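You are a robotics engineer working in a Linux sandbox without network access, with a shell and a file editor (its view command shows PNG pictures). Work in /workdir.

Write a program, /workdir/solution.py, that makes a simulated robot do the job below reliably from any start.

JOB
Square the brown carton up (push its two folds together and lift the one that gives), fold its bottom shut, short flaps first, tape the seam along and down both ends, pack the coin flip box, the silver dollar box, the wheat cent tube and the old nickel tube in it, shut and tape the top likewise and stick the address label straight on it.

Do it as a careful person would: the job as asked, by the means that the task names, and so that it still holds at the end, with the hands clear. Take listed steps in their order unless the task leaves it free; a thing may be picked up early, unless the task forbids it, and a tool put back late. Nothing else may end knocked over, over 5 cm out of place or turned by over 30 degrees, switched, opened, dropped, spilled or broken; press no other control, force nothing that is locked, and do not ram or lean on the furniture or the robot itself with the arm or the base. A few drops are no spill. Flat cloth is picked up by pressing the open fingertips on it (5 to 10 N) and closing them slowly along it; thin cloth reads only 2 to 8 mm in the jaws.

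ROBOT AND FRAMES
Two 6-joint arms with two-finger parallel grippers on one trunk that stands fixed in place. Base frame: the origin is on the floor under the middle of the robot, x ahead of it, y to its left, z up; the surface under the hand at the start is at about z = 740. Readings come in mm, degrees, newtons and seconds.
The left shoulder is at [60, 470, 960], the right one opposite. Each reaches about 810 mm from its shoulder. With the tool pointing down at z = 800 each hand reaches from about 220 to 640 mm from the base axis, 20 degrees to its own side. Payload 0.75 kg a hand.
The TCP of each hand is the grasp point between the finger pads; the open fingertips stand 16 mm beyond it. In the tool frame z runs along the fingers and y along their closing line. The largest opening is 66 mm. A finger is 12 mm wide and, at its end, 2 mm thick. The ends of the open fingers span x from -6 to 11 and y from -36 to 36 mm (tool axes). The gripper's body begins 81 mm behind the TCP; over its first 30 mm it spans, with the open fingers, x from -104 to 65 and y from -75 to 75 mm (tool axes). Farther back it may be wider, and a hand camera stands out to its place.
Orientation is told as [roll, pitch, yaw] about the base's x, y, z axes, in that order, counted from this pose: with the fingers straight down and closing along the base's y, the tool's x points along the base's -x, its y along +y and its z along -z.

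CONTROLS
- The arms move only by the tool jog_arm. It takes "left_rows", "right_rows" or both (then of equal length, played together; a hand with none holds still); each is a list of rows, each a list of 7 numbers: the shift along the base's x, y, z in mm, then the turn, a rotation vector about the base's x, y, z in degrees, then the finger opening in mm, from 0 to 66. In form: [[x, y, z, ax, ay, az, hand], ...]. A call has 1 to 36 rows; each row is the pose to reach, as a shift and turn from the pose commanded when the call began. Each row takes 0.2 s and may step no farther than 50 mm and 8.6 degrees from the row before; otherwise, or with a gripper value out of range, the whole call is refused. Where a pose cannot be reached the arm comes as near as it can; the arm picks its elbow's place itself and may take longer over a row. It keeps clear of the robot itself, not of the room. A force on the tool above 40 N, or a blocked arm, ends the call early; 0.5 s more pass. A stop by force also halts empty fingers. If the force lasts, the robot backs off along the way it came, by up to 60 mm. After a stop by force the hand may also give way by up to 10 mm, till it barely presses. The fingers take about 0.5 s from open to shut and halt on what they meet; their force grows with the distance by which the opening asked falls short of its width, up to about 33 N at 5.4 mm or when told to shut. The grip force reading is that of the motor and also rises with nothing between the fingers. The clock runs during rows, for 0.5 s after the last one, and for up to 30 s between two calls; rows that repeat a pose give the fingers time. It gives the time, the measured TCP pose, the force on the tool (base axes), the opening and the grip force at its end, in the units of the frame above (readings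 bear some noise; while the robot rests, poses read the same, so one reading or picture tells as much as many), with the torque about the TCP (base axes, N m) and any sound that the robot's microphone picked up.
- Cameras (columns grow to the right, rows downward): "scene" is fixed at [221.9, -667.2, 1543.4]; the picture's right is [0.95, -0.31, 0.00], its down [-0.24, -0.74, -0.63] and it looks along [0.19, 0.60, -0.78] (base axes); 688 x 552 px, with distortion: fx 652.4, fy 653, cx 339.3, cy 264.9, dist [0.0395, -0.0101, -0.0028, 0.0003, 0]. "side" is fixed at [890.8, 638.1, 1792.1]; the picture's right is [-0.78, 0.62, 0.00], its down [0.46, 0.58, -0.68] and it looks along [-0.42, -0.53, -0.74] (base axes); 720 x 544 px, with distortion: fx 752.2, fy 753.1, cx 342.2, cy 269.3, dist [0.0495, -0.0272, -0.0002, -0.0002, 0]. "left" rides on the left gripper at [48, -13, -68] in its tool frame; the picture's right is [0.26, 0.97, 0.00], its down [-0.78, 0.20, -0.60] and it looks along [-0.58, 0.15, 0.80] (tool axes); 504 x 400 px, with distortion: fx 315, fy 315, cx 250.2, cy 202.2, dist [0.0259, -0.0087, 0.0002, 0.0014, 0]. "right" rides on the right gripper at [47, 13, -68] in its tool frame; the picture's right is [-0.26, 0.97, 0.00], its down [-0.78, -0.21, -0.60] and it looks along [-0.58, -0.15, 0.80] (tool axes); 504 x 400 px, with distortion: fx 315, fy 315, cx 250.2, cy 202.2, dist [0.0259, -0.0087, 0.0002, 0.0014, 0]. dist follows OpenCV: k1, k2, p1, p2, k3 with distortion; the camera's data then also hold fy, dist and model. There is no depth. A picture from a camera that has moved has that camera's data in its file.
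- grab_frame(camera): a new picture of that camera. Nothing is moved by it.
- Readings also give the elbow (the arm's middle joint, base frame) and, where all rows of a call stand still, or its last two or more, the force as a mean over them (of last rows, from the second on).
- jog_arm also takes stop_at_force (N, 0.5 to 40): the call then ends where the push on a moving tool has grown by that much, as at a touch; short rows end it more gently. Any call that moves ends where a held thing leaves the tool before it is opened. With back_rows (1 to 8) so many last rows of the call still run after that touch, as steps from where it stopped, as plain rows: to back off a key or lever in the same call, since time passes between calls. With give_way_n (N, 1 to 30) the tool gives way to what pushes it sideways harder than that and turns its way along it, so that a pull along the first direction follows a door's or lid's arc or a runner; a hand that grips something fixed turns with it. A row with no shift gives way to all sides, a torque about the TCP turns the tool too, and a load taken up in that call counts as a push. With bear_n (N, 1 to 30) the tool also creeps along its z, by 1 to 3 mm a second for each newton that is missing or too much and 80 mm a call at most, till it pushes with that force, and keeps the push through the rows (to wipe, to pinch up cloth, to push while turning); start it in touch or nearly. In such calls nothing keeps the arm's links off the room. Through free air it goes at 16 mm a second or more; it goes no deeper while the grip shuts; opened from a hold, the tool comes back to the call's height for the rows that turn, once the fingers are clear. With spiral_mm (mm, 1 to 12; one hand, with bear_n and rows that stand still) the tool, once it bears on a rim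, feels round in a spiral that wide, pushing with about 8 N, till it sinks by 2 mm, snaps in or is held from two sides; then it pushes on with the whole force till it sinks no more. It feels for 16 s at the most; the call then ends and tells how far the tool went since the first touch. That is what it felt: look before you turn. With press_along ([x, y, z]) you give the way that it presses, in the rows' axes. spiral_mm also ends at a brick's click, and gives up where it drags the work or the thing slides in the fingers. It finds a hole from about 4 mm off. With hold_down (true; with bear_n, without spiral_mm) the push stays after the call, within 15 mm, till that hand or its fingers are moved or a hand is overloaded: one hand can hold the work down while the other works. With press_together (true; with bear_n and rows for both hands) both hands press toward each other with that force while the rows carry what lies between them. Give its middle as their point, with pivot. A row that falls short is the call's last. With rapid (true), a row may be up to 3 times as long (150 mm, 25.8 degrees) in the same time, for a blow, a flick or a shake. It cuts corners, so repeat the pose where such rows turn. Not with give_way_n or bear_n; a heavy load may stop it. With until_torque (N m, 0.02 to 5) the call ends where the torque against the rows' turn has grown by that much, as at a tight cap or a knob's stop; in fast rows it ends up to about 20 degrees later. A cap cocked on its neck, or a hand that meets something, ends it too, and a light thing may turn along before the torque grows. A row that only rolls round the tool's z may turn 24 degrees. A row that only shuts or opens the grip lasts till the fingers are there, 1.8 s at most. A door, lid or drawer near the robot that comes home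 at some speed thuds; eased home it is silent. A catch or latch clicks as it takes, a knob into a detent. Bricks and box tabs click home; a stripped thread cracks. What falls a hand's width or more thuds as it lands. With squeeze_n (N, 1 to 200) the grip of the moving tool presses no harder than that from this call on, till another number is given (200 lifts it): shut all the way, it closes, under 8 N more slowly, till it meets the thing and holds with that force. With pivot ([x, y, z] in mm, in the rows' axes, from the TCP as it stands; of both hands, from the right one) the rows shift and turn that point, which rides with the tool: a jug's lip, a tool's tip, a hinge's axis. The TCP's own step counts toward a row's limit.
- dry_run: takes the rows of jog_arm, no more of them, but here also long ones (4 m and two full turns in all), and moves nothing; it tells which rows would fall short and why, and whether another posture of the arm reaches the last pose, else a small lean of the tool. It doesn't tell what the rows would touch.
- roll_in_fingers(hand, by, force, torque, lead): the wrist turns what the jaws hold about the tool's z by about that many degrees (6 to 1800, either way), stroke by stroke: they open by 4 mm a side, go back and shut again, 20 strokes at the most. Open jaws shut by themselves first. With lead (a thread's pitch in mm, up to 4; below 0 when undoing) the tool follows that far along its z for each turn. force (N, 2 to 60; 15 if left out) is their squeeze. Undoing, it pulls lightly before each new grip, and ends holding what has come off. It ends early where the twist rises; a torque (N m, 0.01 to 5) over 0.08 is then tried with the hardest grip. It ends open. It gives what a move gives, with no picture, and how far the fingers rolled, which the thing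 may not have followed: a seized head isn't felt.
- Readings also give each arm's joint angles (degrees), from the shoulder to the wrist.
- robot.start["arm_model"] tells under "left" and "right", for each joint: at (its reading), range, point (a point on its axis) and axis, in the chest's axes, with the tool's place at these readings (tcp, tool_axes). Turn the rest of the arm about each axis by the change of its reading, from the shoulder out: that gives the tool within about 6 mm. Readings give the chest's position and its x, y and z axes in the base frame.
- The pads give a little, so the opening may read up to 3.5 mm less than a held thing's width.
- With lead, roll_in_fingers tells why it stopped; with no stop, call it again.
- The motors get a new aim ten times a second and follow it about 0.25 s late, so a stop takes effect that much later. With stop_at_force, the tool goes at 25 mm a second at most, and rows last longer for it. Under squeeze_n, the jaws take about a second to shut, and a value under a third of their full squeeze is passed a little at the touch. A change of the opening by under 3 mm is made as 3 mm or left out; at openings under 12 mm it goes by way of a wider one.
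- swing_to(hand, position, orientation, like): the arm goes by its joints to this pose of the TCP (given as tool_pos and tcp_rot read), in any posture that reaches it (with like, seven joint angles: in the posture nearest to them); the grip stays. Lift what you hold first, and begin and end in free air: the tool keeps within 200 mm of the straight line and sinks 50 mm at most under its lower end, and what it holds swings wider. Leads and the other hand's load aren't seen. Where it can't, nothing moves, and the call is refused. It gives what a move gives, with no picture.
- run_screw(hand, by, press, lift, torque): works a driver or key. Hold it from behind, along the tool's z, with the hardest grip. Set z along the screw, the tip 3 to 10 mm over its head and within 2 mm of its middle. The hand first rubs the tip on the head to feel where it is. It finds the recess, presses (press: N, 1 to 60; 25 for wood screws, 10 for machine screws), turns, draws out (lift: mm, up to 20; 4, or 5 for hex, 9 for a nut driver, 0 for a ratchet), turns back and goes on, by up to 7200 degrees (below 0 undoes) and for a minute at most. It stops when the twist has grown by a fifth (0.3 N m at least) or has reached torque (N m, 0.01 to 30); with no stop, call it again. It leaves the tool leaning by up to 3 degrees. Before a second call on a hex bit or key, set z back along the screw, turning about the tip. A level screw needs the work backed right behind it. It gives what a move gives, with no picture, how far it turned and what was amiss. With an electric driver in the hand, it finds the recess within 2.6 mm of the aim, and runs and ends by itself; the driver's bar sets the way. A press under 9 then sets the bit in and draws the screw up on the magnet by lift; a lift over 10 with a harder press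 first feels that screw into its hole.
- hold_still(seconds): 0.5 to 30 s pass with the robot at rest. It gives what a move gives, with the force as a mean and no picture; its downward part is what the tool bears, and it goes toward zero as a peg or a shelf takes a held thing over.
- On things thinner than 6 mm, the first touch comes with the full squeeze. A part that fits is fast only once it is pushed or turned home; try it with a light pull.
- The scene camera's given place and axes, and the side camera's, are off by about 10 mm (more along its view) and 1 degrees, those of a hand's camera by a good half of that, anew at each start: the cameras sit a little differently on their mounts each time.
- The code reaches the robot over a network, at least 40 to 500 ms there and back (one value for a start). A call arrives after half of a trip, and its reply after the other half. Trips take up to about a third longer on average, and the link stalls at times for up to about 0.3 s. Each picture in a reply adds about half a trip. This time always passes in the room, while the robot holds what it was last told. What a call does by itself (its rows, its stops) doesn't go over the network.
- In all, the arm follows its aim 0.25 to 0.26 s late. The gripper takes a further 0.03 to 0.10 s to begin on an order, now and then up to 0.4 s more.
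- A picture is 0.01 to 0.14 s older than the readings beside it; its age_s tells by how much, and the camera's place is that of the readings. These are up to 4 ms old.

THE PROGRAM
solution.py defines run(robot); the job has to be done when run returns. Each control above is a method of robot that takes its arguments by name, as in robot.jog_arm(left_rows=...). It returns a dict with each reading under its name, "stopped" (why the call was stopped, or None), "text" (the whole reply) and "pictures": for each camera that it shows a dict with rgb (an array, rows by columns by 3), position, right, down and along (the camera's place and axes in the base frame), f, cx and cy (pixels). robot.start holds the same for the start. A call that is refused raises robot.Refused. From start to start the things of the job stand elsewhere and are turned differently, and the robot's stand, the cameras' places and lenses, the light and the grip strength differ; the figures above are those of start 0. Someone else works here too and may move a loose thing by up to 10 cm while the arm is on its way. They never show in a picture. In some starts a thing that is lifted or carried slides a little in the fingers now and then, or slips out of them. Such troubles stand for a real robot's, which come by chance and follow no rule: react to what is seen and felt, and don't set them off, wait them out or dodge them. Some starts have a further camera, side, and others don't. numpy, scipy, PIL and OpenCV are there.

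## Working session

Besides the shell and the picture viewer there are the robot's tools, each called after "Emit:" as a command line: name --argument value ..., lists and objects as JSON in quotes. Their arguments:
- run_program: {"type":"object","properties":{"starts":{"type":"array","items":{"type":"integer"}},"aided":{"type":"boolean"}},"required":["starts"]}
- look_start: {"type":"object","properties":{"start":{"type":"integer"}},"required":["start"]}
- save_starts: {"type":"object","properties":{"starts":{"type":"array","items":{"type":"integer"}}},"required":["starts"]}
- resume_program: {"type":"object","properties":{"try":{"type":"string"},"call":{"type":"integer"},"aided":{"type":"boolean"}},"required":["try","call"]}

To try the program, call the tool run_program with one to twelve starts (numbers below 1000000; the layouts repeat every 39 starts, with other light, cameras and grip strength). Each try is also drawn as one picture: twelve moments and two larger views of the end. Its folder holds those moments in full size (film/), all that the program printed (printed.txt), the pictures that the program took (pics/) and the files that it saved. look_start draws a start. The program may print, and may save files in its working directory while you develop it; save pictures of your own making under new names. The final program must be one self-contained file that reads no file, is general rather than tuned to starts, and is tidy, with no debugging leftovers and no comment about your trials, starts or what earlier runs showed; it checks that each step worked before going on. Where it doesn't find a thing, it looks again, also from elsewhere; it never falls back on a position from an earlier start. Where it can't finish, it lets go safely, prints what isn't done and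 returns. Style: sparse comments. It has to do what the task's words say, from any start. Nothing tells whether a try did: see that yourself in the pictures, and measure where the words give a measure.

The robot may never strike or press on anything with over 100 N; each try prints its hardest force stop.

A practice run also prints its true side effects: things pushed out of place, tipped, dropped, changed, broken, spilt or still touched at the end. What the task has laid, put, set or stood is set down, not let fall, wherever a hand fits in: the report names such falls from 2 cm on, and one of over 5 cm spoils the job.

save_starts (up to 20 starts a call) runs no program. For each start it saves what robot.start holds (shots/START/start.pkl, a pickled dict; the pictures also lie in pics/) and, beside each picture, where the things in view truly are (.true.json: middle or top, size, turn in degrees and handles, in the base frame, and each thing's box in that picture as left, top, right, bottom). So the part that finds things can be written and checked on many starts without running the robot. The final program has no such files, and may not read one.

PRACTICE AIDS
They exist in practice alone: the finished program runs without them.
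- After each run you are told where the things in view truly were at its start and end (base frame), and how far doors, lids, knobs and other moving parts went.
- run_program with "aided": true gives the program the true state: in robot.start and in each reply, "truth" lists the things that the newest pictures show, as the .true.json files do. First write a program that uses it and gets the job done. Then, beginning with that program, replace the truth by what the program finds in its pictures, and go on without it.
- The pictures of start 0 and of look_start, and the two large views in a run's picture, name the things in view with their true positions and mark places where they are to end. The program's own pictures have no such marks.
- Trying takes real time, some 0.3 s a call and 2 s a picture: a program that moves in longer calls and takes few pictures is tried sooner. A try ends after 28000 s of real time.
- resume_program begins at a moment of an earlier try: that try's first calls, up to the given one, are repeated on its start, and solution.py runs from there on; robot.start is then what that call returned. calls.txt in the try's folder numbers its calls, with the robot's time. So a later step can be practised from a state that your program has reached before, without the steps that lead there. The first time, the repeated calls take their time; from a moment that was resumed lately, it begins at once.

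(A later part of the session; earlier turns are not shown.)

```bash
cd /workdir && cat src/b_see.py src/c_fit.py
```

```text
# ---------------------------------------------------------------- cameras

class View:
    """An undistorted picture, where it was taken from, and where the arms were."""

    BINS = 12

    def __init__(self, name, picture, rig):
        self.name = name
        self.K = np.array([[picture['f'], 0, picture['cx']], [0, picture.get('fy', picture['f']), picture['cy']], [0, 0, 1]])
        self.rgb = cv2.undistort(np.ascontiguousarray(picture['rgb']), self.K, vec(*picture.get('dist', [0] * 5)))
        self.size = vec(*self.rgb.shape[1::-1])
        self.arm = next((arm for arm in rig.arms if arm.name == name), None)
        self.postures = {arm: (arm.read, arm.opening) for arm in rig.arms}
        u, _, v = np.linalg.svd(np.stack([picture[k] for k in ('right', 'down', 'along')], 1))
        self.base = self.arm.read_pose if self.arm else (vec(*picture['position']), np.eye(3))
        self.mount = (picture['position'] - self.base[0]) @ self.base[1], self.base[1].T @ u @ v
        self.eye, self.axes = self.placed(np.zeros(12))
        self.wood = vec(190, 145, 100)
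        self.cache = {}

    def placed(self, fix):
        """The camera's pose, given six joint offsets and the shift and turn of its mount."""
        p, R = self.arm.links(self.postures[self.arm][0] + fix[:6])[:2] if self.arm else self.base
        return p + R @ (self.mount[0] + fix[6:9]), R @ turned(fix[9:]) @ self.mount[1]

    def pixels(self, points):
        """Columns and rows of points; those outside the picture fall on its border."""
        y = (points - self.eye) @ (self.axes @ self.K.T)
        uv = np.where(y[..., 2:] > 20, y[..., :2] / np.maximum(y[..., 2:], 20), 0)
        uv = np.rint(np.clip(uv, 0, self.size - 1)).astype(np.int32)
        return uv[..., 1], uv[..., 0]

    @property
    def clear(self):
        """Pixels that no arm covers."""
        if 'clear' not in self.cache:
            mask = np.zeros(self.rgb.shape[:2], np.uint8)
            mask[6:-6, 6:-6] = 1
            for arm, (read, opening) in self.postures.items():
                if arm is self.arm:
                    p, R = arm.links(read + arm.offset)[:2]
                    for s in (-1, 1):
                        corners = [(x, s * (opening / 2 + y), z) for xs, ys, z in FINGER_OUTLINE for x in xs for y in ys]
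                        y = (p + np.array(corners) @ R.T - self.eye) @ (self.axes @ self.K.T)
                        cv2.fillConvexPoly(mask, cv2.convexHull((y[:, :2] / np.maximum(y[:, 2:], 3)).astype(np.int32)), 0)
                    continue
                centres, radii = arm.balls(read + arm.offset, opening, loaded=False)
                for y, r in zip((centres - self.eye) @ (self.axes @ self.K.T), radii):
                    if y[2] > r:
                        cv2.circle(mask, (y[:2] / y[2]).astype(int).tolist(), int(r * self.K[0, 0] / y[2]), 0, -1)
            self.cache['clear'] = cv2.erode(mask, np.ones((5, 5)))
        return self.cache['clear']

    def edges(self, blur):
        """How much more clearly than usual an edge runs through each pixel, in each of BINS directions."""
        if blur not in self.cache:
            if blur:
                maps = [cv2.GaussianBlur(m.astype(np.float32), (0, 0), blur) * blur ** 0.5 for m in self.edges(0)]
            else:
                image = cv2.GaussianBlur(np.log(self.rgb + np.float32(20)), (0, 0), 0.9) @ CONTRASTS
                gx, gy = (cv2.Sobel(image, cv2.CV_32F, 1 - i, i, scale=1 / 8) for i in (0, 1))
                xx, xy, yy = (gx * gx).sum(2), (gx * gy).sum(2), (gy * gy).sum(2)
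                normals = [(float(sin(a)), float(cos(a))) for a in np.arange(self.BINS) * 180 / self.BINS]
                across = [np.sqrt(np.maximum(s * s * xx - 2 * s * c * xy + c * c * yy, 0)) for s, c in normals]
                grain, maps = np.median(across[0]), []
                for i, e in enumerate(across):
                    sharp = np.maximum(e - 1.5 * across[i - self.BINS // 2] - 0.6 * cv2.GaussianBlur(e, (0, 0), 3)
                                       - 0.5 * grain, 0)
                    sharp = 100 * sharp / (sharp + 0.008)
                    maps.append((sharp - cv2.blur(sharp, (25, 25)) - 2) * self.clear)
            self.cache[blur] = np.clip(np.rint(maps), -127, 127).astype(np.int8)
        return self.cache[blur]

    def colour(self, name, blur):
        """How much of a colour there is round each pixel, from -25 to 75."""
        if (name, blur) not in self.cache:
            smooth = cv2.GaussianBlur(self.rgb, (0, 0), 0.8) / self.wood.astype(np.float32)
            mask = (COLOURS[name](*np.moveaxis(smooth, 2, 0)) * np.float32(100) - 25) * self.clear
            self.cache[name, blur] = cv2.GaussianBlur(mask, (0, 0), blur + 0.5).astype(np.int8)
        return self.cache[name, blur]


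FINGER_OUTLINE = (((-7, 9), (-1, 3), 17), ((-13, 15), (-1, 9), -10), ((-31, 33), (-1, 23), -50))
CONTRASTS = np.array([[.33, 1, .5], [.34, -1, .5], [.33, 0, -1]], np.float32)
# Red, green and blue are taken relative to those of the table.
COLOURS = {'yellow': lambda r, g, b: (g > 1.15 * b) & (g > 0.97 * r) & (g > 0.55),
           'purple': lambda r, g, b: (b > 1.6 * g) & (r > 0.97 * g) & (b > 0.5),
           'blue': lambda r, g, b: (b > 2.25 * r) & (b > 1.5 * g) & (g > 1.15 * r) & (b > 0.6),
           'red': lambda r, g, b: (r > 1.4 * g) & (b > 0.85 * g) & (b < 1.9 * g) & (r > 0.45),
           'orange': lambda r, g, b: (r > 1.15 * g) & (b < 0.75 * g) & (r > 0.35),
           'white': lambda r, g, b: (b > 1.3 * r) & (r > 0.75) & (g > r),
           'green': lambda r, g, b: (g > 1.15 * r) & (b < 1.35 * g) & (g < 0.95),
           'black': lambda r, g, b: (r < 0.55) & (g < 0.65)}


def feature_tracks(views):
    """Points seen in three or more views, as arrays of view, point and ray."""
    sift = cv2.SIFT_create(1500, contrastThreshold=0.015)
    rays, marks = [], []
    for view in views:
        keys, d = sift.detectAndCompute(cv2.cvtColor(view.rgb, cv2.COLOR_RGB2GRAY), view.clear)
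        rays.append((np.array([k.pt for k in keys]) - 0.25 - view.K[:2, 2]) / np.diag(view.K)[:2])
        marks.append(np.sqrt(d / d.sum(1, keepdims=True)))
    parent = {}

    def root(key):
        while parent.setdefault(key, key) != key:
            key = parent[key]
        return key

    for i, a in enumerate(views):
        for j, b in enumerate(views[:i]):
            alike = marks[i] @ marks[j].T
            best, rows = alike.argmax(1), np.arange(len(alike))
            second, first = np.sqrt(np.maximum(1 - np.partition(alike, -2, 1)[:, -2:], 0)).T
            ra = unit(np.c_[rays[i], np.ones(len(best))] @ a.axes.T)
            rb = unit(np.c_[rays[j][best], np.ones(len(best))] @ b.axes.T)
            skew = abs(np.cross(ra, rb) @ unit(a.eye - b.eye + 1e-6))
            good = np.flatnonzero((first < 0.78 * second) & (alike.argmax(0)[best] == rows) & (skew < 0.13))
            if len(good) >= 14:
                agree = cv2.findEssentialMat(rays[i][good], rays[j][best[good]], np.eye(3), cv2.RANSAC, 0.999, 0.004)[1]
                if agree is not None and agree.sum() >= 12:
                    for k in good[agree[:, 0] > 0]:
                        parent[root((i, k))] = root((j, best[k]))
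    groups = {}
    for key in parent:
        groups.setdefault(root(key), []).append(key)
    tracks = [t for t in groups.values() if 3 <= len(t) == len({i for i, _ in t})]
    if len(tracks) < 80:
        raise Failed('too little is seen to calibrate the cameras')
    return [np.array(a) for a in zip(*[(i, n, rays[i][k]) for n, track in enumerate(tracks) for i, k in track])]


def calibrate(views, tracks, tops=()):
    """Bundle adjustment for each camera's joint offsets and mount; tops are points of known height."""
    cam, point, ray = tracks
    names = sorted({v.name for v in views})
    slots = [slice(12 * names.index(v.name), 12 * names.index(v.name) + 12) for v in views]
    hand, fixed = (1, .25, .3, 2.2, 1.1, 1.6, 4, 4, 4, .6, .6, .6), (0,) * 6 + (12, 12, 12, 1, 1, 1)
    doubt = np.concatenate([hand if name in ('left', 'right') else fixed for name in names]) ** 2
    wobble = np.concatenate([vec(.6, .6, .6, .1, .1, .1) * (1 if v.arm else .1) for v in views]) ** 2
    focal = np.array([v.K[0, 0] for v in views])[cam]
    eyes, axes = np.array([v.eye for v in views]), np.array([v.axes for v in views])
    fix, count, n = np.zeros(len(doubt)), point.max() + 1, 6 * len(views)

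    def summed(index, size, values):
        total = np.zeros((size,) + values.shape[1:])
        np.add.at(total, index, values)
        return total

    def apart(a, b):
        return np.r_[a[0] - b[0], turn_of(a[1] @ b[1].T)]

    d = unit(np.einsum('nij,nj->ni', axes[cam], np.c_[ray, np.ones(len(ray))]))
    off_ray = np.eye(3) - d[:, :, None] * d[:, None, :]
    points = np.linalg.solve(summed(point, count, off_ray) + 1e-7 * np.eye(3),
                             summed(point, count, off_ray @ eyes[cam][..., None]))[..., 0]
    near = (abs(points - vec(550, -100, 830)) < vec(500, 800, 280)).all(1)
    for turn in range(32):
        if turn % 4 == 0:
            slope, at = np.zeros((n, len(fix))), fix
            model = [v.placed(fix[s]) for v, s in zip(views, slots)]
            for i, (v, s) in enumerate(zip(views, slots)):
                slope[6 * i:6 * i + 6, s] = np.transpose([apart(v.placed(fix[s] + e), model[i]) for e in np.eye(12) / 10]) * 10
            prior = np.linalg.inv(slope * doubt @ slope.T + np.diag(wobble))
        stray = np.concatenate([apart(pose, m) for pose, m in zip(zip(eyes, axes), model)]) + slope @ at
        fix = doubt * (slope.T @ prior @ stray)
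        d = points[point] - eyes[cam]
        y = np.einsum('nji,nj->ni', axes[cam], d)
        depth = np.maximum(y[:, 2:], 30)
        error = (y[:, :2] / depth - ray) * focal[:, None]
        weight = (4 * near[point] / (1 + (norm(error) / max(0.7, 30 * 0.7 ** turn)) ** 2))[:, None, None]
        by_point = (np.swapaxes(axes[cam], 1, 2)[:, :2] - (y[:, :2] / depth)[..., None] * axes[cam][:, None, :, 2])
        by_point *= (focal[:, None] / depth)[..., None]
        by_cam = np.concatenate([-by_point, np.cross(by_point, d[:, None]) * DEG], 2)
        cam_t, point_t = np.swapaxes(weight * by_cam, 1, 2), np.swapaxes(weight * by_point, 1, 2)
        own_point = summed(point, count, point_t @ by_point) + 1e-4 * np.eye(3)
        pull = summed(point, count, point_t @ error[..., None])[..., 0]
        for top in tops if turn > 16 else ():
            on = (norm((points - top)[:, :2]) < 30) & (abs(points[:, 2] - top[2]) < 8)
            own_point[on, 2, 2] += 0.5
            pull[on, 2] += 0.5 * (points[on, 2] - top[2])
        loose = np.linalg.inv(own_point)
        mixed = np.zeros((len(views), 6, count, 3))
        mixed[cam, :, point] = cam_t @ by_point
        mixed = mixed.reshape(n, count, 3)
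        passed = np.einsum('api,pij->apj', mixed, loose).reshape(n, -1)
        normal = prior - passed @ mixed.reshape(n, -1).T
        for i, own in enumerate(summed(cam, len(views), cam_t @ by_cam)):
            normal[6 * i:6 * i + 6, 6 * i:6 * i + 6] += own
        step = -np.linalg.solve(normal, summed(cam, len(views), cam_t @ error[..., None]).ravel()
                                + prior @ stray - passed @ pull.ravel())
        points -= np.clip(np.einsum('pij,pj->pi', loose, pull + np.tensordot(step, mixed, 1)), -30, 30)
        eyes, axes = eyes + step.reshape(-1, 6)[:, :3], turned(step.reshape(-1, 6)[:, 3:]) @ axes
    good = (norm(error) < 1.5) & near[point]
    support = {name: sum(good[cam == i].sum() for i, v in enumerate(views) if v.name == name) for name in names}
    return {name: fix[12 * i:12 * i + 12] for i, name in enumerate(names) if support[name] >= 25}
# ---------------------------------------------------------------- shapes

# Dots are points on edges with the edge's direction, plates a corner and two sides, spots points by colour.
Part = namedtuple('Part', 'dots plates spots', defaults=(np.zeros((0, 3, 3)), {}))


def line(*corners, pitch=12):
    dots = []
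    for a, b in zip(np.array(corners, float), corners[1:]):
        n = max(2, round(norm(b - a) / pitch))
        dots += [(a + (k + 0.5) / n * (b - a), unit(b - a)) for k in range(n)]
    return np.array(dots)


def outline(x, y, z, pitch=12):
    return line(*[(x[i], y[j], z) for i, j in ((0, 0), (1, 0), (1, 1), (0, 1), (0, 0))], pitch=pitch)


def circle(centre, radius, count):
    return np.array([(centre + radius * heading(a), heading(a + 90)) for a in np.arange(count) * 360 / count])


def lattice(*ranges):
    return np.stack(np.meshgrid(*ranges, indexing='ij'), -1).reshape(-1, len(ranges)).astype(float)


def cuboid(x, y, z, pitch=10):
    low, high = np.transpose([x, y, z]).astype(float)
    sides = np.diag(high - low)
    plates = [(corner, s * sides[i - 1], s * sides[i - 2]) for i in range(3) for corner, s in ((low, 1), (high, -1))]
    uprights = [line((a, b, z[0]), (a, b, z[1]), pitch=pitch) for a in x for b in y]
    return Part(np.vstack([outline(x, y, h, pitch) for h in z] + uprights), np.array(plates))


def lying(part, height=TABLE):
    """The shape of a part that rests on something; its pose is x, y, azimuth and, if given, height."""
    return lambda pose: [(part, np.c_[pose[:, :2], pose[:, 3] if pose.shape[1] > 3 else np.full(len(pose), height)],
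                          about(2, pose[:, 2]))]


def evidence(views, shape, poses, blur, rough=False):
    """For each pose and each dot or spot of a shape: the support summed over the views, and how many see it."""
    points, ways, plates, colours = [], [], [], []
    for part, p, R in shape(poses):
        dots = part.dots[::4 if rough else 1]
        turn = np.swapaxes(R, 1, 2)
        points.append(p[:, None] + dots[:, 0] @ turn)
        ways.append(dots[:, 1] @ turn)
        plates.append(part.plates @ turn[:, None] + vec(1, 0, 0)[:, None] * p[:, None, None])
        colours += [(name, p[:, None] + spots @ turn) for name, spots in part.spots.items()]
    points = np.concatenate(points + [spots for _, spots in colours], 1, dtype=np.float32)
    ways, plates = np.concatenate(ways, 1, dtype=np.float32), np.concatenate(plates, 1, dtype=np.float32)
    opaque = plates.shape[1] and not rough
    if opaque:
        normal = unit(np.cross(plates[:, :, 1], plates[:, :, 2]))
        gauge = np.concatenate([plates[:, :, 1:] / norm(plates[:, :, 1:])[..., None] ** 2, normal[:, :, None]], 2)
        origin = (gauge @ plates[:, :, 0, :, None])
        a, b, h = np.moveaxis(gauge @ np.swapaxes(points, 1, 2)[:, None] - origin, 2, 0)
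    support, seen = np.zeros((2,) + points.shape[:2], np.float32)
    n = ways.shape[1]
    for view in views:
        rows, columns = view.pixels(points)
        shown = view.clear[rows, columns]
        if not shown.any():
            continue
        if opaque:
            ea, eb, eh = np.moveaxis(gauge @ view.eye.astype(np.float32)[:, None] - origin, 2, 0)
            t = h / (h - eh + 1e-6)
            shown = shown * ~((t > 0) & (t < 1) & (abs(h) > 2.2) & (abs(a + t * (ea - a) - 0.5) < 0.51)
                              & (abs(b + t * (eb - b) - 0.5) < 0.51)).any(1)
        d = ways @ (view.axes @ view.K.T).astype(np.float32)
        angle = np.arctan2(d[..., 1] - rows[:, :n] * d[..., 2], d[..., 0] - columns[:, :n] * d[..., 2])
        bins = np.rint(angle * View.BINS / np.pi).astype(int) % View.BINS
        values, first = [view.edges(blur)[bins, rows[:, :n], columns[:, :n]]], n
        for name, spots in colours:
            span = slice(first, first + spots.shape[1])
            values.append(view.colour(name, blur)[rows[:, span], columns[:, span]])
            first = span.stop
        support += np.hstack(values) * shown
        seen += shown
    return support, seen


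def scores(views, shape, poses, blur, rough=False):
    chunks = np.array_split(poses, len(poses) // (4000 if rough else 150) + 1)
    return np.concatenate([evidence(views, shape, chunk, blur, rough)[0].sum(1) for chunk in chunks])


def refine(views, shape, pose, spread, blurs=(4, 2, 2, 1, 1, 1, 1)):
    """Climbs to the pose near the given one that the views support best."""
    chance = np.random.default_rng(0)
    mean = pose
    for i, blur in enumerate(blurs):
        steps = chance.normal(size=(120, len(pose))) * (chance.random((120, len(pose))) < 0.6)
        tried = np.vstack([pose, mean, pose + steps * spread * 0.65 ** i])
        score = scores(views, shape, tried, blur)
        order = np.argsort(-score)
        pose, mean = tried[order[0]], tried[order[:6]].mean(0)
    return pose, score.max()


Found = namedtuple('Found', 'pose score match')


def search(views, shape, grid, spread, keep=3):
    """The best pose of a shape, from the most promising ones of a grid; match is its mean support."""
    score, found = scores(views, shape, grid, 4, rough=True), []
    for _ in range(keep):
        seed = grid[score.argmax()]
        found.append(refine(views, shape, seed, vec(*spread)))
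        score[(abs(grid - seed) <= 3 * vec(*spread)).all(1)] = -np.inf
    pose, total = max(found, key=lambda f: f[1])
    support, seen = evidence(views, shape, pose[None], 1)
    return Found(pose, total, support.sum() / max(seen.sum(), seen.size / 2))


def coloured(part, **spots):
    return part._replace(spots={name: np.array(points, float) for name, points in spots.items()})


def flat_carton():
    def at(u, v):
        return u, v, min(12.5, 12.5 + (u + 35) * 0.035)
    edges = [line(at(-185, v), at(-35, v), at(185, v)) for v in (-123, -48, 48, 123)]
    edges += [line(at(u, -123), at(u, 123)) for u in (-184, 184)]
    edges += [line(at(u, 52 * s), at(u, 123 * s), pitch=8) for u in (-38, -32) for s in (-1, 1)]
    return Part(np.vstack(edges))


def tape_gun():
    """Its origin is the middle of the handle, x runs to the roll and z along the roll's axis."""
    handle = cuboid((-55, 73), (-10, 10), (-14, 14))
    hub = vec(128, 24, 25)
    rims = [circle(hub, 55, 28), circle(hub, 38, 24), circle(ROLLER + 25 * Z, 11, 6)]
    return coloured(handle._replace(dots=np.vstack([handle.dots] + rims)),
                    red=np.vstack([lattice(range(-45, 70, 12), [0], [14]), circle(hub, 26, 8)[:, 0]]),
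                    orange=circle(hub, 47, 10)[:, 0], black=[ROLLER + 25 * Z])


def gun_head():
    """The roll, the roller and the tape between them."""
    hub, edges = vec(128, 24, 0), []
    for side in (-24 * Z, 24 * Z):
        edges += [circle(hub + side, 55, 36)[24:], circle(ROLLER + side, 13.5, 12),
                  line(vec(177, 49, 0) + side, vec(221, -38, 0) + side, pitch=10)]
    edges += [line(rim - 24 * Z, rim + 24 * Z, pitch=5) for rim in (ROLLER + 13.5 * heading(a) for a in (35, 215, 280))]
    tape = np.vstack([circle(hub, 55, 36)[27::2, 0], circle(ROLLER, 13.5, 12)[9:, 0]])
    return coloured(Part(np.vstack(edges)), orange=np.vstack([tape + z * Z for z in (-20, 0, 20)]),
                    black=circle(ROLLER + 25 * Z, 7, 8)[:, 0])


def gun_grip(pose):
    """The tool in the gun's axes, once the gun has slid along its handle and dipped in the fingers."""
    return Way(GUN_GRIP.p + pose[..., :1] * X, about(1, -pose[..., 1]) @ GUN_GRIP.R)


def held_gun(p, R):
    def shape(pose):
        grip = gun_grip(pose)
        axes = R @ np.swapaxes(grip.R, 1, 2)
        return [(GUN_HEAD, p - (axes @ grip.p[..., None])[..., 0], axes)]
    return shape


def label_feeder():
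    """Its origin is under the middle of the label, x points into the feeder."""
    body = cuboid((-22, 85), (-60, 60), (0, 75), 20)
    return coloured(body._replace(dots=np.vstack([body.dots, outline((-57, 57), (-38, 38), 75, 5)])),
                    white=lattice((-52, -25, 0, 25, 52), (-34, 34), [75]),
                    black=np.vstack([lattice((-20, 10, 40, 70), (-49, 49), [75]), lattice([70], (-20, 20), [75])]))


def parcel(size, **spots):
    """A cuboid good; the spots on its top are given as shares of its length and width."""
    x, y, z = size
    return coloured(cuboid((-x / 2, x / 2), (-y / 2, y / 2), (0, z), 7),
                    **{colour: lattice(along, across, [1]) * size for colour, (along, across) in spots.items()})


def faces(colour, size):
    """Sizes and parts of a good as it may lie, its usual way first; a tube has a coloured stripe and cap."""
    x, y, z = size
    if x > 3 * y:
        return [(size, parcel(size, **{colour: (np.linspace(-.4, .4, 12), [0])})),
                (size, parcel(size, white=(np.linspace(-.4, .25, 6), [0]), **{colour: ((.42, .46), (-.25, 0, .25))}))]
    spots = {colour: (np.linspace(-.4, .4, 4), (-.36, 0, .36))}
    return [(s, parcel(s, **spots)) for s in dict.fromkeys([(x, y, z), (x, z, y), (y, z, x)])]


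def leaflet():
    def at(up, across):
        return up / 2, across, up * cos(30)
    return coloured(Part(line(at(0, -210), at(0, 210), at(306, 210), at(306, -210), at(0, -210), pitch=25)),
                    white=[at(up, s) for up in (10, 80, 150, 220, 296) for s in (-202, 202)]
                    + [at(up, s) for up in (8, 298) for s in range(-160, 161, 80)])


def panel(half, length, sides=(-1, 1), end=True):
    """A piece of card that runs along z from a crease on the x axis."""
    edges = [line((s * half, 0, 0), (s * half, 0, length)) for s in sides]
    edges += [line((-half, 0, length), (half, 0, length))] * end
    return Part(np.vstack(edges), np.array([[(-half, 0, 0), (2 * half, 0, 0), (0, 0, length)]], float))


def taped_lid():
    edges = [line((-111, s, -30), (-111, s, 2), (111, s, 2), (111, s, -30), pitch=8) for s in (-24, 24)]
    return coloured(Part(np.vstack(edges), np.array([[(-110, -75, 0), (220, 0, 0), (0, 150, 0)]], float)),
                    orange=lattice(range(-90, 91, 30), (-16, 16), [2]))


def carton_parts(rim, axes, shear, angles, open_below):
    """Walls and flaps of the squared carton; rim is the middle of its upper creases. Without angles it is taped."""
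    parts, across = [(LID, rim, axes)] * (angles is None), about(2, -shear)[..., 0]
    for i, (offset, facing) in enumerate(((110 * X, 180 - shear), (-110 * X, -shear),
                                          (-75 * across, 180 + 0 * shear), (75 * across, 0 * shear))):
        p, R = rim + (axes @ offset[..., None])[..., 0], axes @ about(2, facing)
        down = R @ about(0, 180)
        wall, flap = PANELS[i // 2]
        parts += [(wall, p, down)] + [(flap, p + 96 * down[..., 2], down)] * open_below
        if angles is not None:
            parts.append((flap, p - R[..., 2] * (4 if i < 2 else 0), R @ about(0, -angles[:, i])))
    return parts


def standing(height, taped):
    """The shape of the carton with its upper creases at a height; its pose is that of a Box."""
    return lambda pose: carton_parts(np.c_[pose[:, :2], np.full(len(pose), height)], about(2, pose[:, 2]),
                                     pose[:, 3], None if taped else pose[:, 4:], height > UPRIGHT)


def sleeve(pose):
    """The shape of the opened carton on its side; the pose is x, y and azimuth of the wall below, and the shear."""
    axes = about(2, pose[:, 2]) @ about(0, 90) @ about(2, 180)
    middle = np.c_[pose[:, :2], np.full(len(pose), TABLE + 2)] - 75 * (axes @ about(2, pose[:, 3]))[..., 0]
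    return carton_parts(middle + 48 * axes[..., 2], axes, 180 - pose[:, 3], np.zeros((len(pose), 4)), True)


def wall_and_flap(half):
    wall = panel(half, 96, sides=[1])
    return wall._replace(dots=np.vstack([wall.dots, line((-half, 0, 0), (half, 0, 0))])), panel(half - 3, 75)


UPSIDE_DOWN, UPRIGHT = 912.0, 838.0  # heights of the upper creases
ROLLER = vec(233, -31.5, 0)
GUN_GRIP = Way(vec(53, 0, 0), leaning(0, 0, 180))  # the tool in the gun's axes
PANELS = wall_and_flap(75), wall_and_flap(110)
FLAT, LID, GUN, GUN_HEAD, FEEDER, LEAFLET = flat_carton(), taped_lid(), tape_gun(), gun_head(), label_feeder(), leaflet()
LABEL = coloured(Part(outline((-57, 57), (-38, 38), 0, 6)), white=lattice((-52, -25, 0, 25, 52), (-34, 34), [0]))
BOARD = coloured(Part(outline((-105, 105), (-80, 80), 8)), green=outline((-99, 99), (-74, 74), 8, 30)[:, 0])
TABLE_EDGE = Part(line((0, -600, 0), (0, 300, 0), pitch=8))
GOODS = {'old nickel tube': ('blue', (85, 28, 28)), 'wheat cent tube': ('red', (85, 28, 28)),
         'coin flip box': ('yellow', (70, 54, 40)), 'silver dollar box': ('purple', (54, 54, 26))}
```

```bash
cd /workdir && cat tools/full.sh tools/res.sh tools/o.sh; cat dev/dev.py; cat tools/w.py; cat tools/shots.py; cat tools/sub.py; ls runs | tail -5; ls runs/082_start2
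```

```text
cd /workdir; python3 tools/build.py
cat > solution.py <<X
import sys; sys.path.insert(0,'/workdir/dev')
from dev import *
def run(robot):
    j=Dev(robot); ${3:-pass}; j.go(${1:-0},${2:-99})
X
# res.sh run state first last [python]
cd /workdir; python3 tools/build.py
cat > solution.py <<X
import sys; sys.path.insert(0,'/workdir/dev')
from dev import *
def run(robot):
    j=resume(robot,'$1','$2'); ${5:-pass}; j.go($3,$4)
X
for d in /workdir/runs/$1_*; do echo "--- $d"; tail -n ${2:-200} $d/out.txt | tr -s ' ' | cut -c1-200; done
"""development harness: logging, saving and resuming"""
import sys,pickle,os,time,cv2,numpy as np
sys.path.insert(0,'/workdir/dev')
import sol
from sol import *
np.set_printoptions(precision=1,suppress=True,linewidth=170)
OUT=open('out.txt','a',buffering=1)
def say(*a,**k): print(*a,file=OUT,**k)
sol.say=say
def pack(v):
    d=dict(v.__dict__); d['cache']={}; d['rgb']=cv2.imencode('.png',v.rgb)[1]; d['arm']=v.arm and v.arm.name; d['postures']={a.name:x for a,x in v.postures.items()}; return d
def unpack(d,arms):
    v=View.__new__(View); v.__dict__.update(d); v.rgb=cv2.imdecode(d['rgb'],1); A={a.name:a for a in arms}; v.arm=A.get(d['arm']); v.postures={A[n]:x for n,x in d['postures'].items()}; v.cache={}; return v
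class Dev(Job):
    n=0; t=0; truth={}; times={}
    def __init__(s,robot):
        super().__init__(robot); s.truth={}; s.shots=[]; s.cases=[]; s.note(robot.start)
    def note(s,r):
        for t in r.get('truth') or []: s.truth[t['name']]=dict(t,n=s.n)
        s.t=r.get('t',s.t)
    def call(s,control,**k):
        s.n+=1
        t0,t1=time.time(),s.t
        try: r=super().call(control,**k)
        except Exception as e: say(f'#{s.n} EXC',control,e); s.n-=0; raise
        s.note(r); s.reply=r
        s.times[control]=s.times.get(control,0)+vec(1,time.time()-t0,s.t-t1,len(k.get('left_rows') or k.get('right_rows') or ())*.2)
        if 'left_tool_pos' in r: s.last={k:v for k,v in r.items() if k not in('pictures','truth')}
        if r.get('stopped'): say(f'#{s.n} STOP',r['stopped'][:150])
        x=[l for l in r.get('text','').split('\n') if l and not l.startswith(('left_','right_','t:','chest','left joints','right joints','stopped','stops so far','heard'))]
        if x and control!='grab_frame': say(f'#{s.n} TEXT',*[l[:200] for l in x])
        if s.watch and control!='grab_frame': s.peek(*[a for a in s.arms if a.name+'_rows' in k])
        return r
    def play(s,steps,rest=0,**k):
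        super().play(steps,rest,**k)
        with open('rests.pkl','ab') as f:
            for a in steps: pickle.dump(dict(n=s.n,arm=a.name,goal=a.goal,sense=a.sense,push=a.push,sent=a.sent,read=a.read,offset=a.offset,rest=rest,held=len(a.held),rows=len(steps[a]),err=a.pose[0]-a.way.p),f)
    watch=()
    def peek(s,*arms):
        n=s.n; T={}
        for c in s.watch:
            r=s.call('grab_frame',camera=c); T.update({t['name']:t for t in r.get('truth') or []})
            cv2.imwrite(f'w_{n:04d}_{c}.jpg',r['pictures'][c]['rgb'][...,::-1])
        c=T.get('brown carton')
        say(f'#{n}',*[f"{a.name[0]} {a.pose[0]} w{a.opening:.1f} F{vec(*s.last[a.name+'_contact_force'])}" for a in arms],c and (c['centre'],c['yaw'],c['tilt']),' '.join(''.join(w[0] for w in k.split()[2:-1])+'%.0f'%t['now'] for k,t in T.items() if k.endswith('flap')))
    def picture(s,name):
        v=super().picture(name); v.n=s.n; v.truth=s.reply.get('truth'); s.shots.append(pack(v)); return v
    def state(s): return {k:v for k,v in s.__dict__.items() if k not in('robot','shots','reply','views')}
    def fresh(s,views): return {t['name']:t for v in views for t in v.truth or []}
    def recognise(s,name,views,reach=None):
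        t0=time.time(); seek=s.seek; got=[]; s.seek=lambda *a:got.append(seek(*a)) or got[0]
        try: ok=super().recognise(name,views,reach)
        finally: del s.seek
        f=got[0]; tr=true_pose(name,s.fresh(views)); e=''
        if tr is not None: e=f.pose[:len(tr)]-tr; e[2]=wrap(e[2],90 if 'dollar' in name else 180 if name in GOODS or name=='board' else 360)
        s.cases.append(('thing',name,[v.n for v in views],f,tr))
        say(f'#{s.n} {name}',f.pose,'m%.0f'%f.match,'err',e,'' if ok else 'MISSED'); return ok
    def see_box(s,expected,arms=None,**k):
        n=s.n
        try: V=super().see_box(expected,arms,**k)
        except Failed: say(f'#{s.n} box MISSED',sol.LAST.pose,'m%.0f'%sol.LAST.match,s.truth.get('brown carton')); raise
        finally: s.cases.append(('box',expected,[v['n'] for v in s.shots if v['n']>n],k))
        say(f'#{s.n} box',s.box.pose,'m%.0f'%sol.LAST.match,box_error(s.box,s.fresh(V))); return V
    def see_carton(s,**k):
        n=s.n; near=s.sleeve
        try: return super().see_carton(**k)
        finally:
            s.cases.append(('sleeve',near,[v['n'] for v in s.shots if v['n']>n])); T={k:t for k,t in s.truth.items() if t['n']>n}
            say(f'#{s.n} sleeve',s.sleeve,'true m%.0f'%sol.LAST.match,*[(T[k]['centre'],T[k]['yaw'],T[k]['tilt']) for k in T if k=='brown carton'],*[T[k]['now'] for k in T if k.endswith('wall')])
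    def go(s,first=0,last=99):
        try:
            for i,(_,step) in enumerate(s.steps()):
                if first<=i<=last:
                    t0=time.time(); step(); s.save(str(i)); say(f'== {i} {step.__name__} done, real {time.time()-t0:.0f}')
        except Exception:
            import traceback; say(traceback.format_exc()[-700:])
        finally: s.dump(); say('doubts',s.doubts,'times',{k:np.round(v).tolist() for k,v in s.times.items()})
    def save(s,name):
        pickle.dump(s.state(),open(f'st_{name}.pkl','wb')); say('SAVED',name,'call',s.n,'t',s.t,end=' ') 
    def dump(s): pickle.dump((s.state(),s.shots),open('log.pkl','wb'))
def load(run):
    st,shots=pickle.load(open(run+'/log.pkl','rb')); j=Dev.__new__(Dev); j.__dict__.update(st)
    views=[unpack(d,j.arms) for d in shots]
    for v in views: j.corrected(v)
    return j,views
class Fake:
    """stands in for the robot: goes where it is told"""
    Refused=RuntimeError
    def __init__(s,n): s.start=pickle.load(open(f'/workdir/shots/{n}/start.pkl','rb'))
def resume(robot,run,name):
    j=Dev.__new__(Dev); j.__dict__.update(pickle.load(open(f'/workdir/runs/{run}/st_{name}.pkl','rb'))); j.robot=robot; j.shots=[]; j.cases=[]; j.note(robot.start); j.reply=robot.start
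    for a in j.arms: a.take(robot.start); a.__dict__.setdefault('trim',np.zeros(6)); a.__dict__.setdefault('idle',True)
    return j
def true_flat(j):
    T={k:t for k,t in j.truth.items() if t['n']==j.n}
    if 'brown carton' in T: t=T['brown carton']; return vec(*t['centre'][:2],t['yaw'])
    t=T['brown carton back wall']; c=np.array(t['centre']); a=unit(level(np.array(t['pivot'])-c)); return vec(*(c-150*a)[:2],azimuth_of(a))

_search=sol.search
def search_(*a,**k): sol.LAST=_search(*a,**k); return sol.LAST
sol.search=search_
def true_pose(name,T):
    def tr(n,d=0,dyaw=0,key='centre'):
        if n in T: t=T[n]; return vec(*(np.reshape(t[key],-1)+d*heading(t['yaw']+dyaw))[:2],t['yaw']+dyaw)
    if name in GOODS: return np.r_[tr(name,0,90*('tube' in name)),T[name]['foot_top_z'][0]] if name in T else None
    return {'carton':lambda:tr('brown carton',75),'gun':lambda:tr('red tape gun',key='handles'),'feeder':lambda:tr('address label',0,90),'board':lambda:tr('goods board'),'leaflet':lambda:tr('carton leaflet',-95,90)}.get(name,lambda:None)()
def box_error(b,T):
    o={}
    for k,t in T.items():
        if k.endswith(('bottom' if b.height>UPRIGHT else 'top')+' flap'):
            n=min(('left','right','near','far'),key=lambda n:norm(getattr(b,n).hinge-t['pivot'])); f=getattr(b,n); d=f.hinge-t['pivot']
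            o[n]=f"{n[0]}{t['now']:.0f}({d@b.along:.0f},{d@b.across:.0f},{d[2]:.0f})"
    return 'true '+' '.join(o[n] for n in('left','right','near','far') if n in o)
import sys,glob,os,cv2,numpy as np
# w.py run cam x0 y0 x1 y1 scale cols [slice]
run=glob.glob('/workdir/runs/'+sys.argv[1]+'*')[0]; cam=sys.argv[2]; x0,y0,x1,y1=map(int,sys.argv[3:7]); sc=float(sys.argv[7]); cols=int(sys.argv[8])
os.path.exists('/workdir/v/a.jpg') and os.remove('/workdir/v/a.jpg')
f=sorted(glob.glob(run+f'/w_*_{cam}.jpg'))
sel=sys.argv[9] if len(sys.argv)>9 else ':'
f=eval('f['+sel+']') if ':' in sel else [x for x in f if int(os.path.basename(x)[2:6]) in eval('['+sel+']')]
ims=[]
for x in f:
    im=cv2.resize(cv2.imread(x)[y0:y1,x0:x1],None,fx=sc,fy=sc,interpolation=cv2.INTER_CUBIC if sc>1 else cv2.INTER_AREA); cv2.putText(im,os.path.basename(x)[2:6],(2,12),0,.45,(0,255,255),1); ims.append(im)
while len(ims)%cols: ims.append(ims[0]*0)
cv2.imwrite('/workdir/v/a.jpg',np.vstack([np.hstack(ims[i:i+cols]) for i in range(0,len(ims),cols)]))
"""shots.py run n1 n2 ...: montage of logged pictures"""
import sys; sys.path.insert(0,'/workdir/dev')
import os; os.chdir('/tmp')
from dev import *
ims=[]
for arg in sys.argv[1:]:
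    if 'start' in arg: S=pickle.load(open(f'/workdir/runs/{arg}/log.pkl','rb'))[1]; continue
    n,*crop=arg.split(':'); d=min(S,key=lambda d:abs(d['n']-int(n))); im=cv2.imdecode(d['rgb'],1)
    if crop: x,y,w=map(int,crop[0].split(',')); im=im[y:y+w*4//5,x:x+w]
    im=cv2.resize(im,(500,400),interpolation=cv2.INTER_CUBIC); cv2.putText(im,f"{d['n']} {d['name']}",(4,14),0,.5,(255,255,0),1); ims.append(im)
while len(ims)%3: ims.append(0*ims[0])
cv2.imwrite('/workdir/v/a.jpg',np.vstack([np.hstack(ims[i:i+3]) for i in range(0,len(ims),3)])[...,::-1])
def sub(f,*pairs):
    f='/workdir/'+f; s=open(f).read()
    for a,b in zip(pairs[::2],pairs[1::2]):
        assert s.count(a)==1,(f,a,s.count(a)); s=s.replace(a,b)
    open(f,'w').write(s)
def cut(f,a,b,new):
    """replaces from the start of a up to the start of b"""
    f='/workdir/'+f; s=open(f).read(); assert s.count(a)==1,(f,a,s.count(a)); i=s.index(a); j=s.index(b,i+1) if b else len(s)
    open(f,'w').write(s[:i]+new+s[j:])
080_start0
081_start2
081_start4
082_start2
082_start4
calls.txt
film
film.png
log.pkl
out.txt
pics
printed.txt
rests.pkl
solution.py
st_0.pkl
st_1.pkl
```

```bash
cd /workdir && head -c 6000 runs/082_start2/printed.txt
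```

```text
(no output)
```

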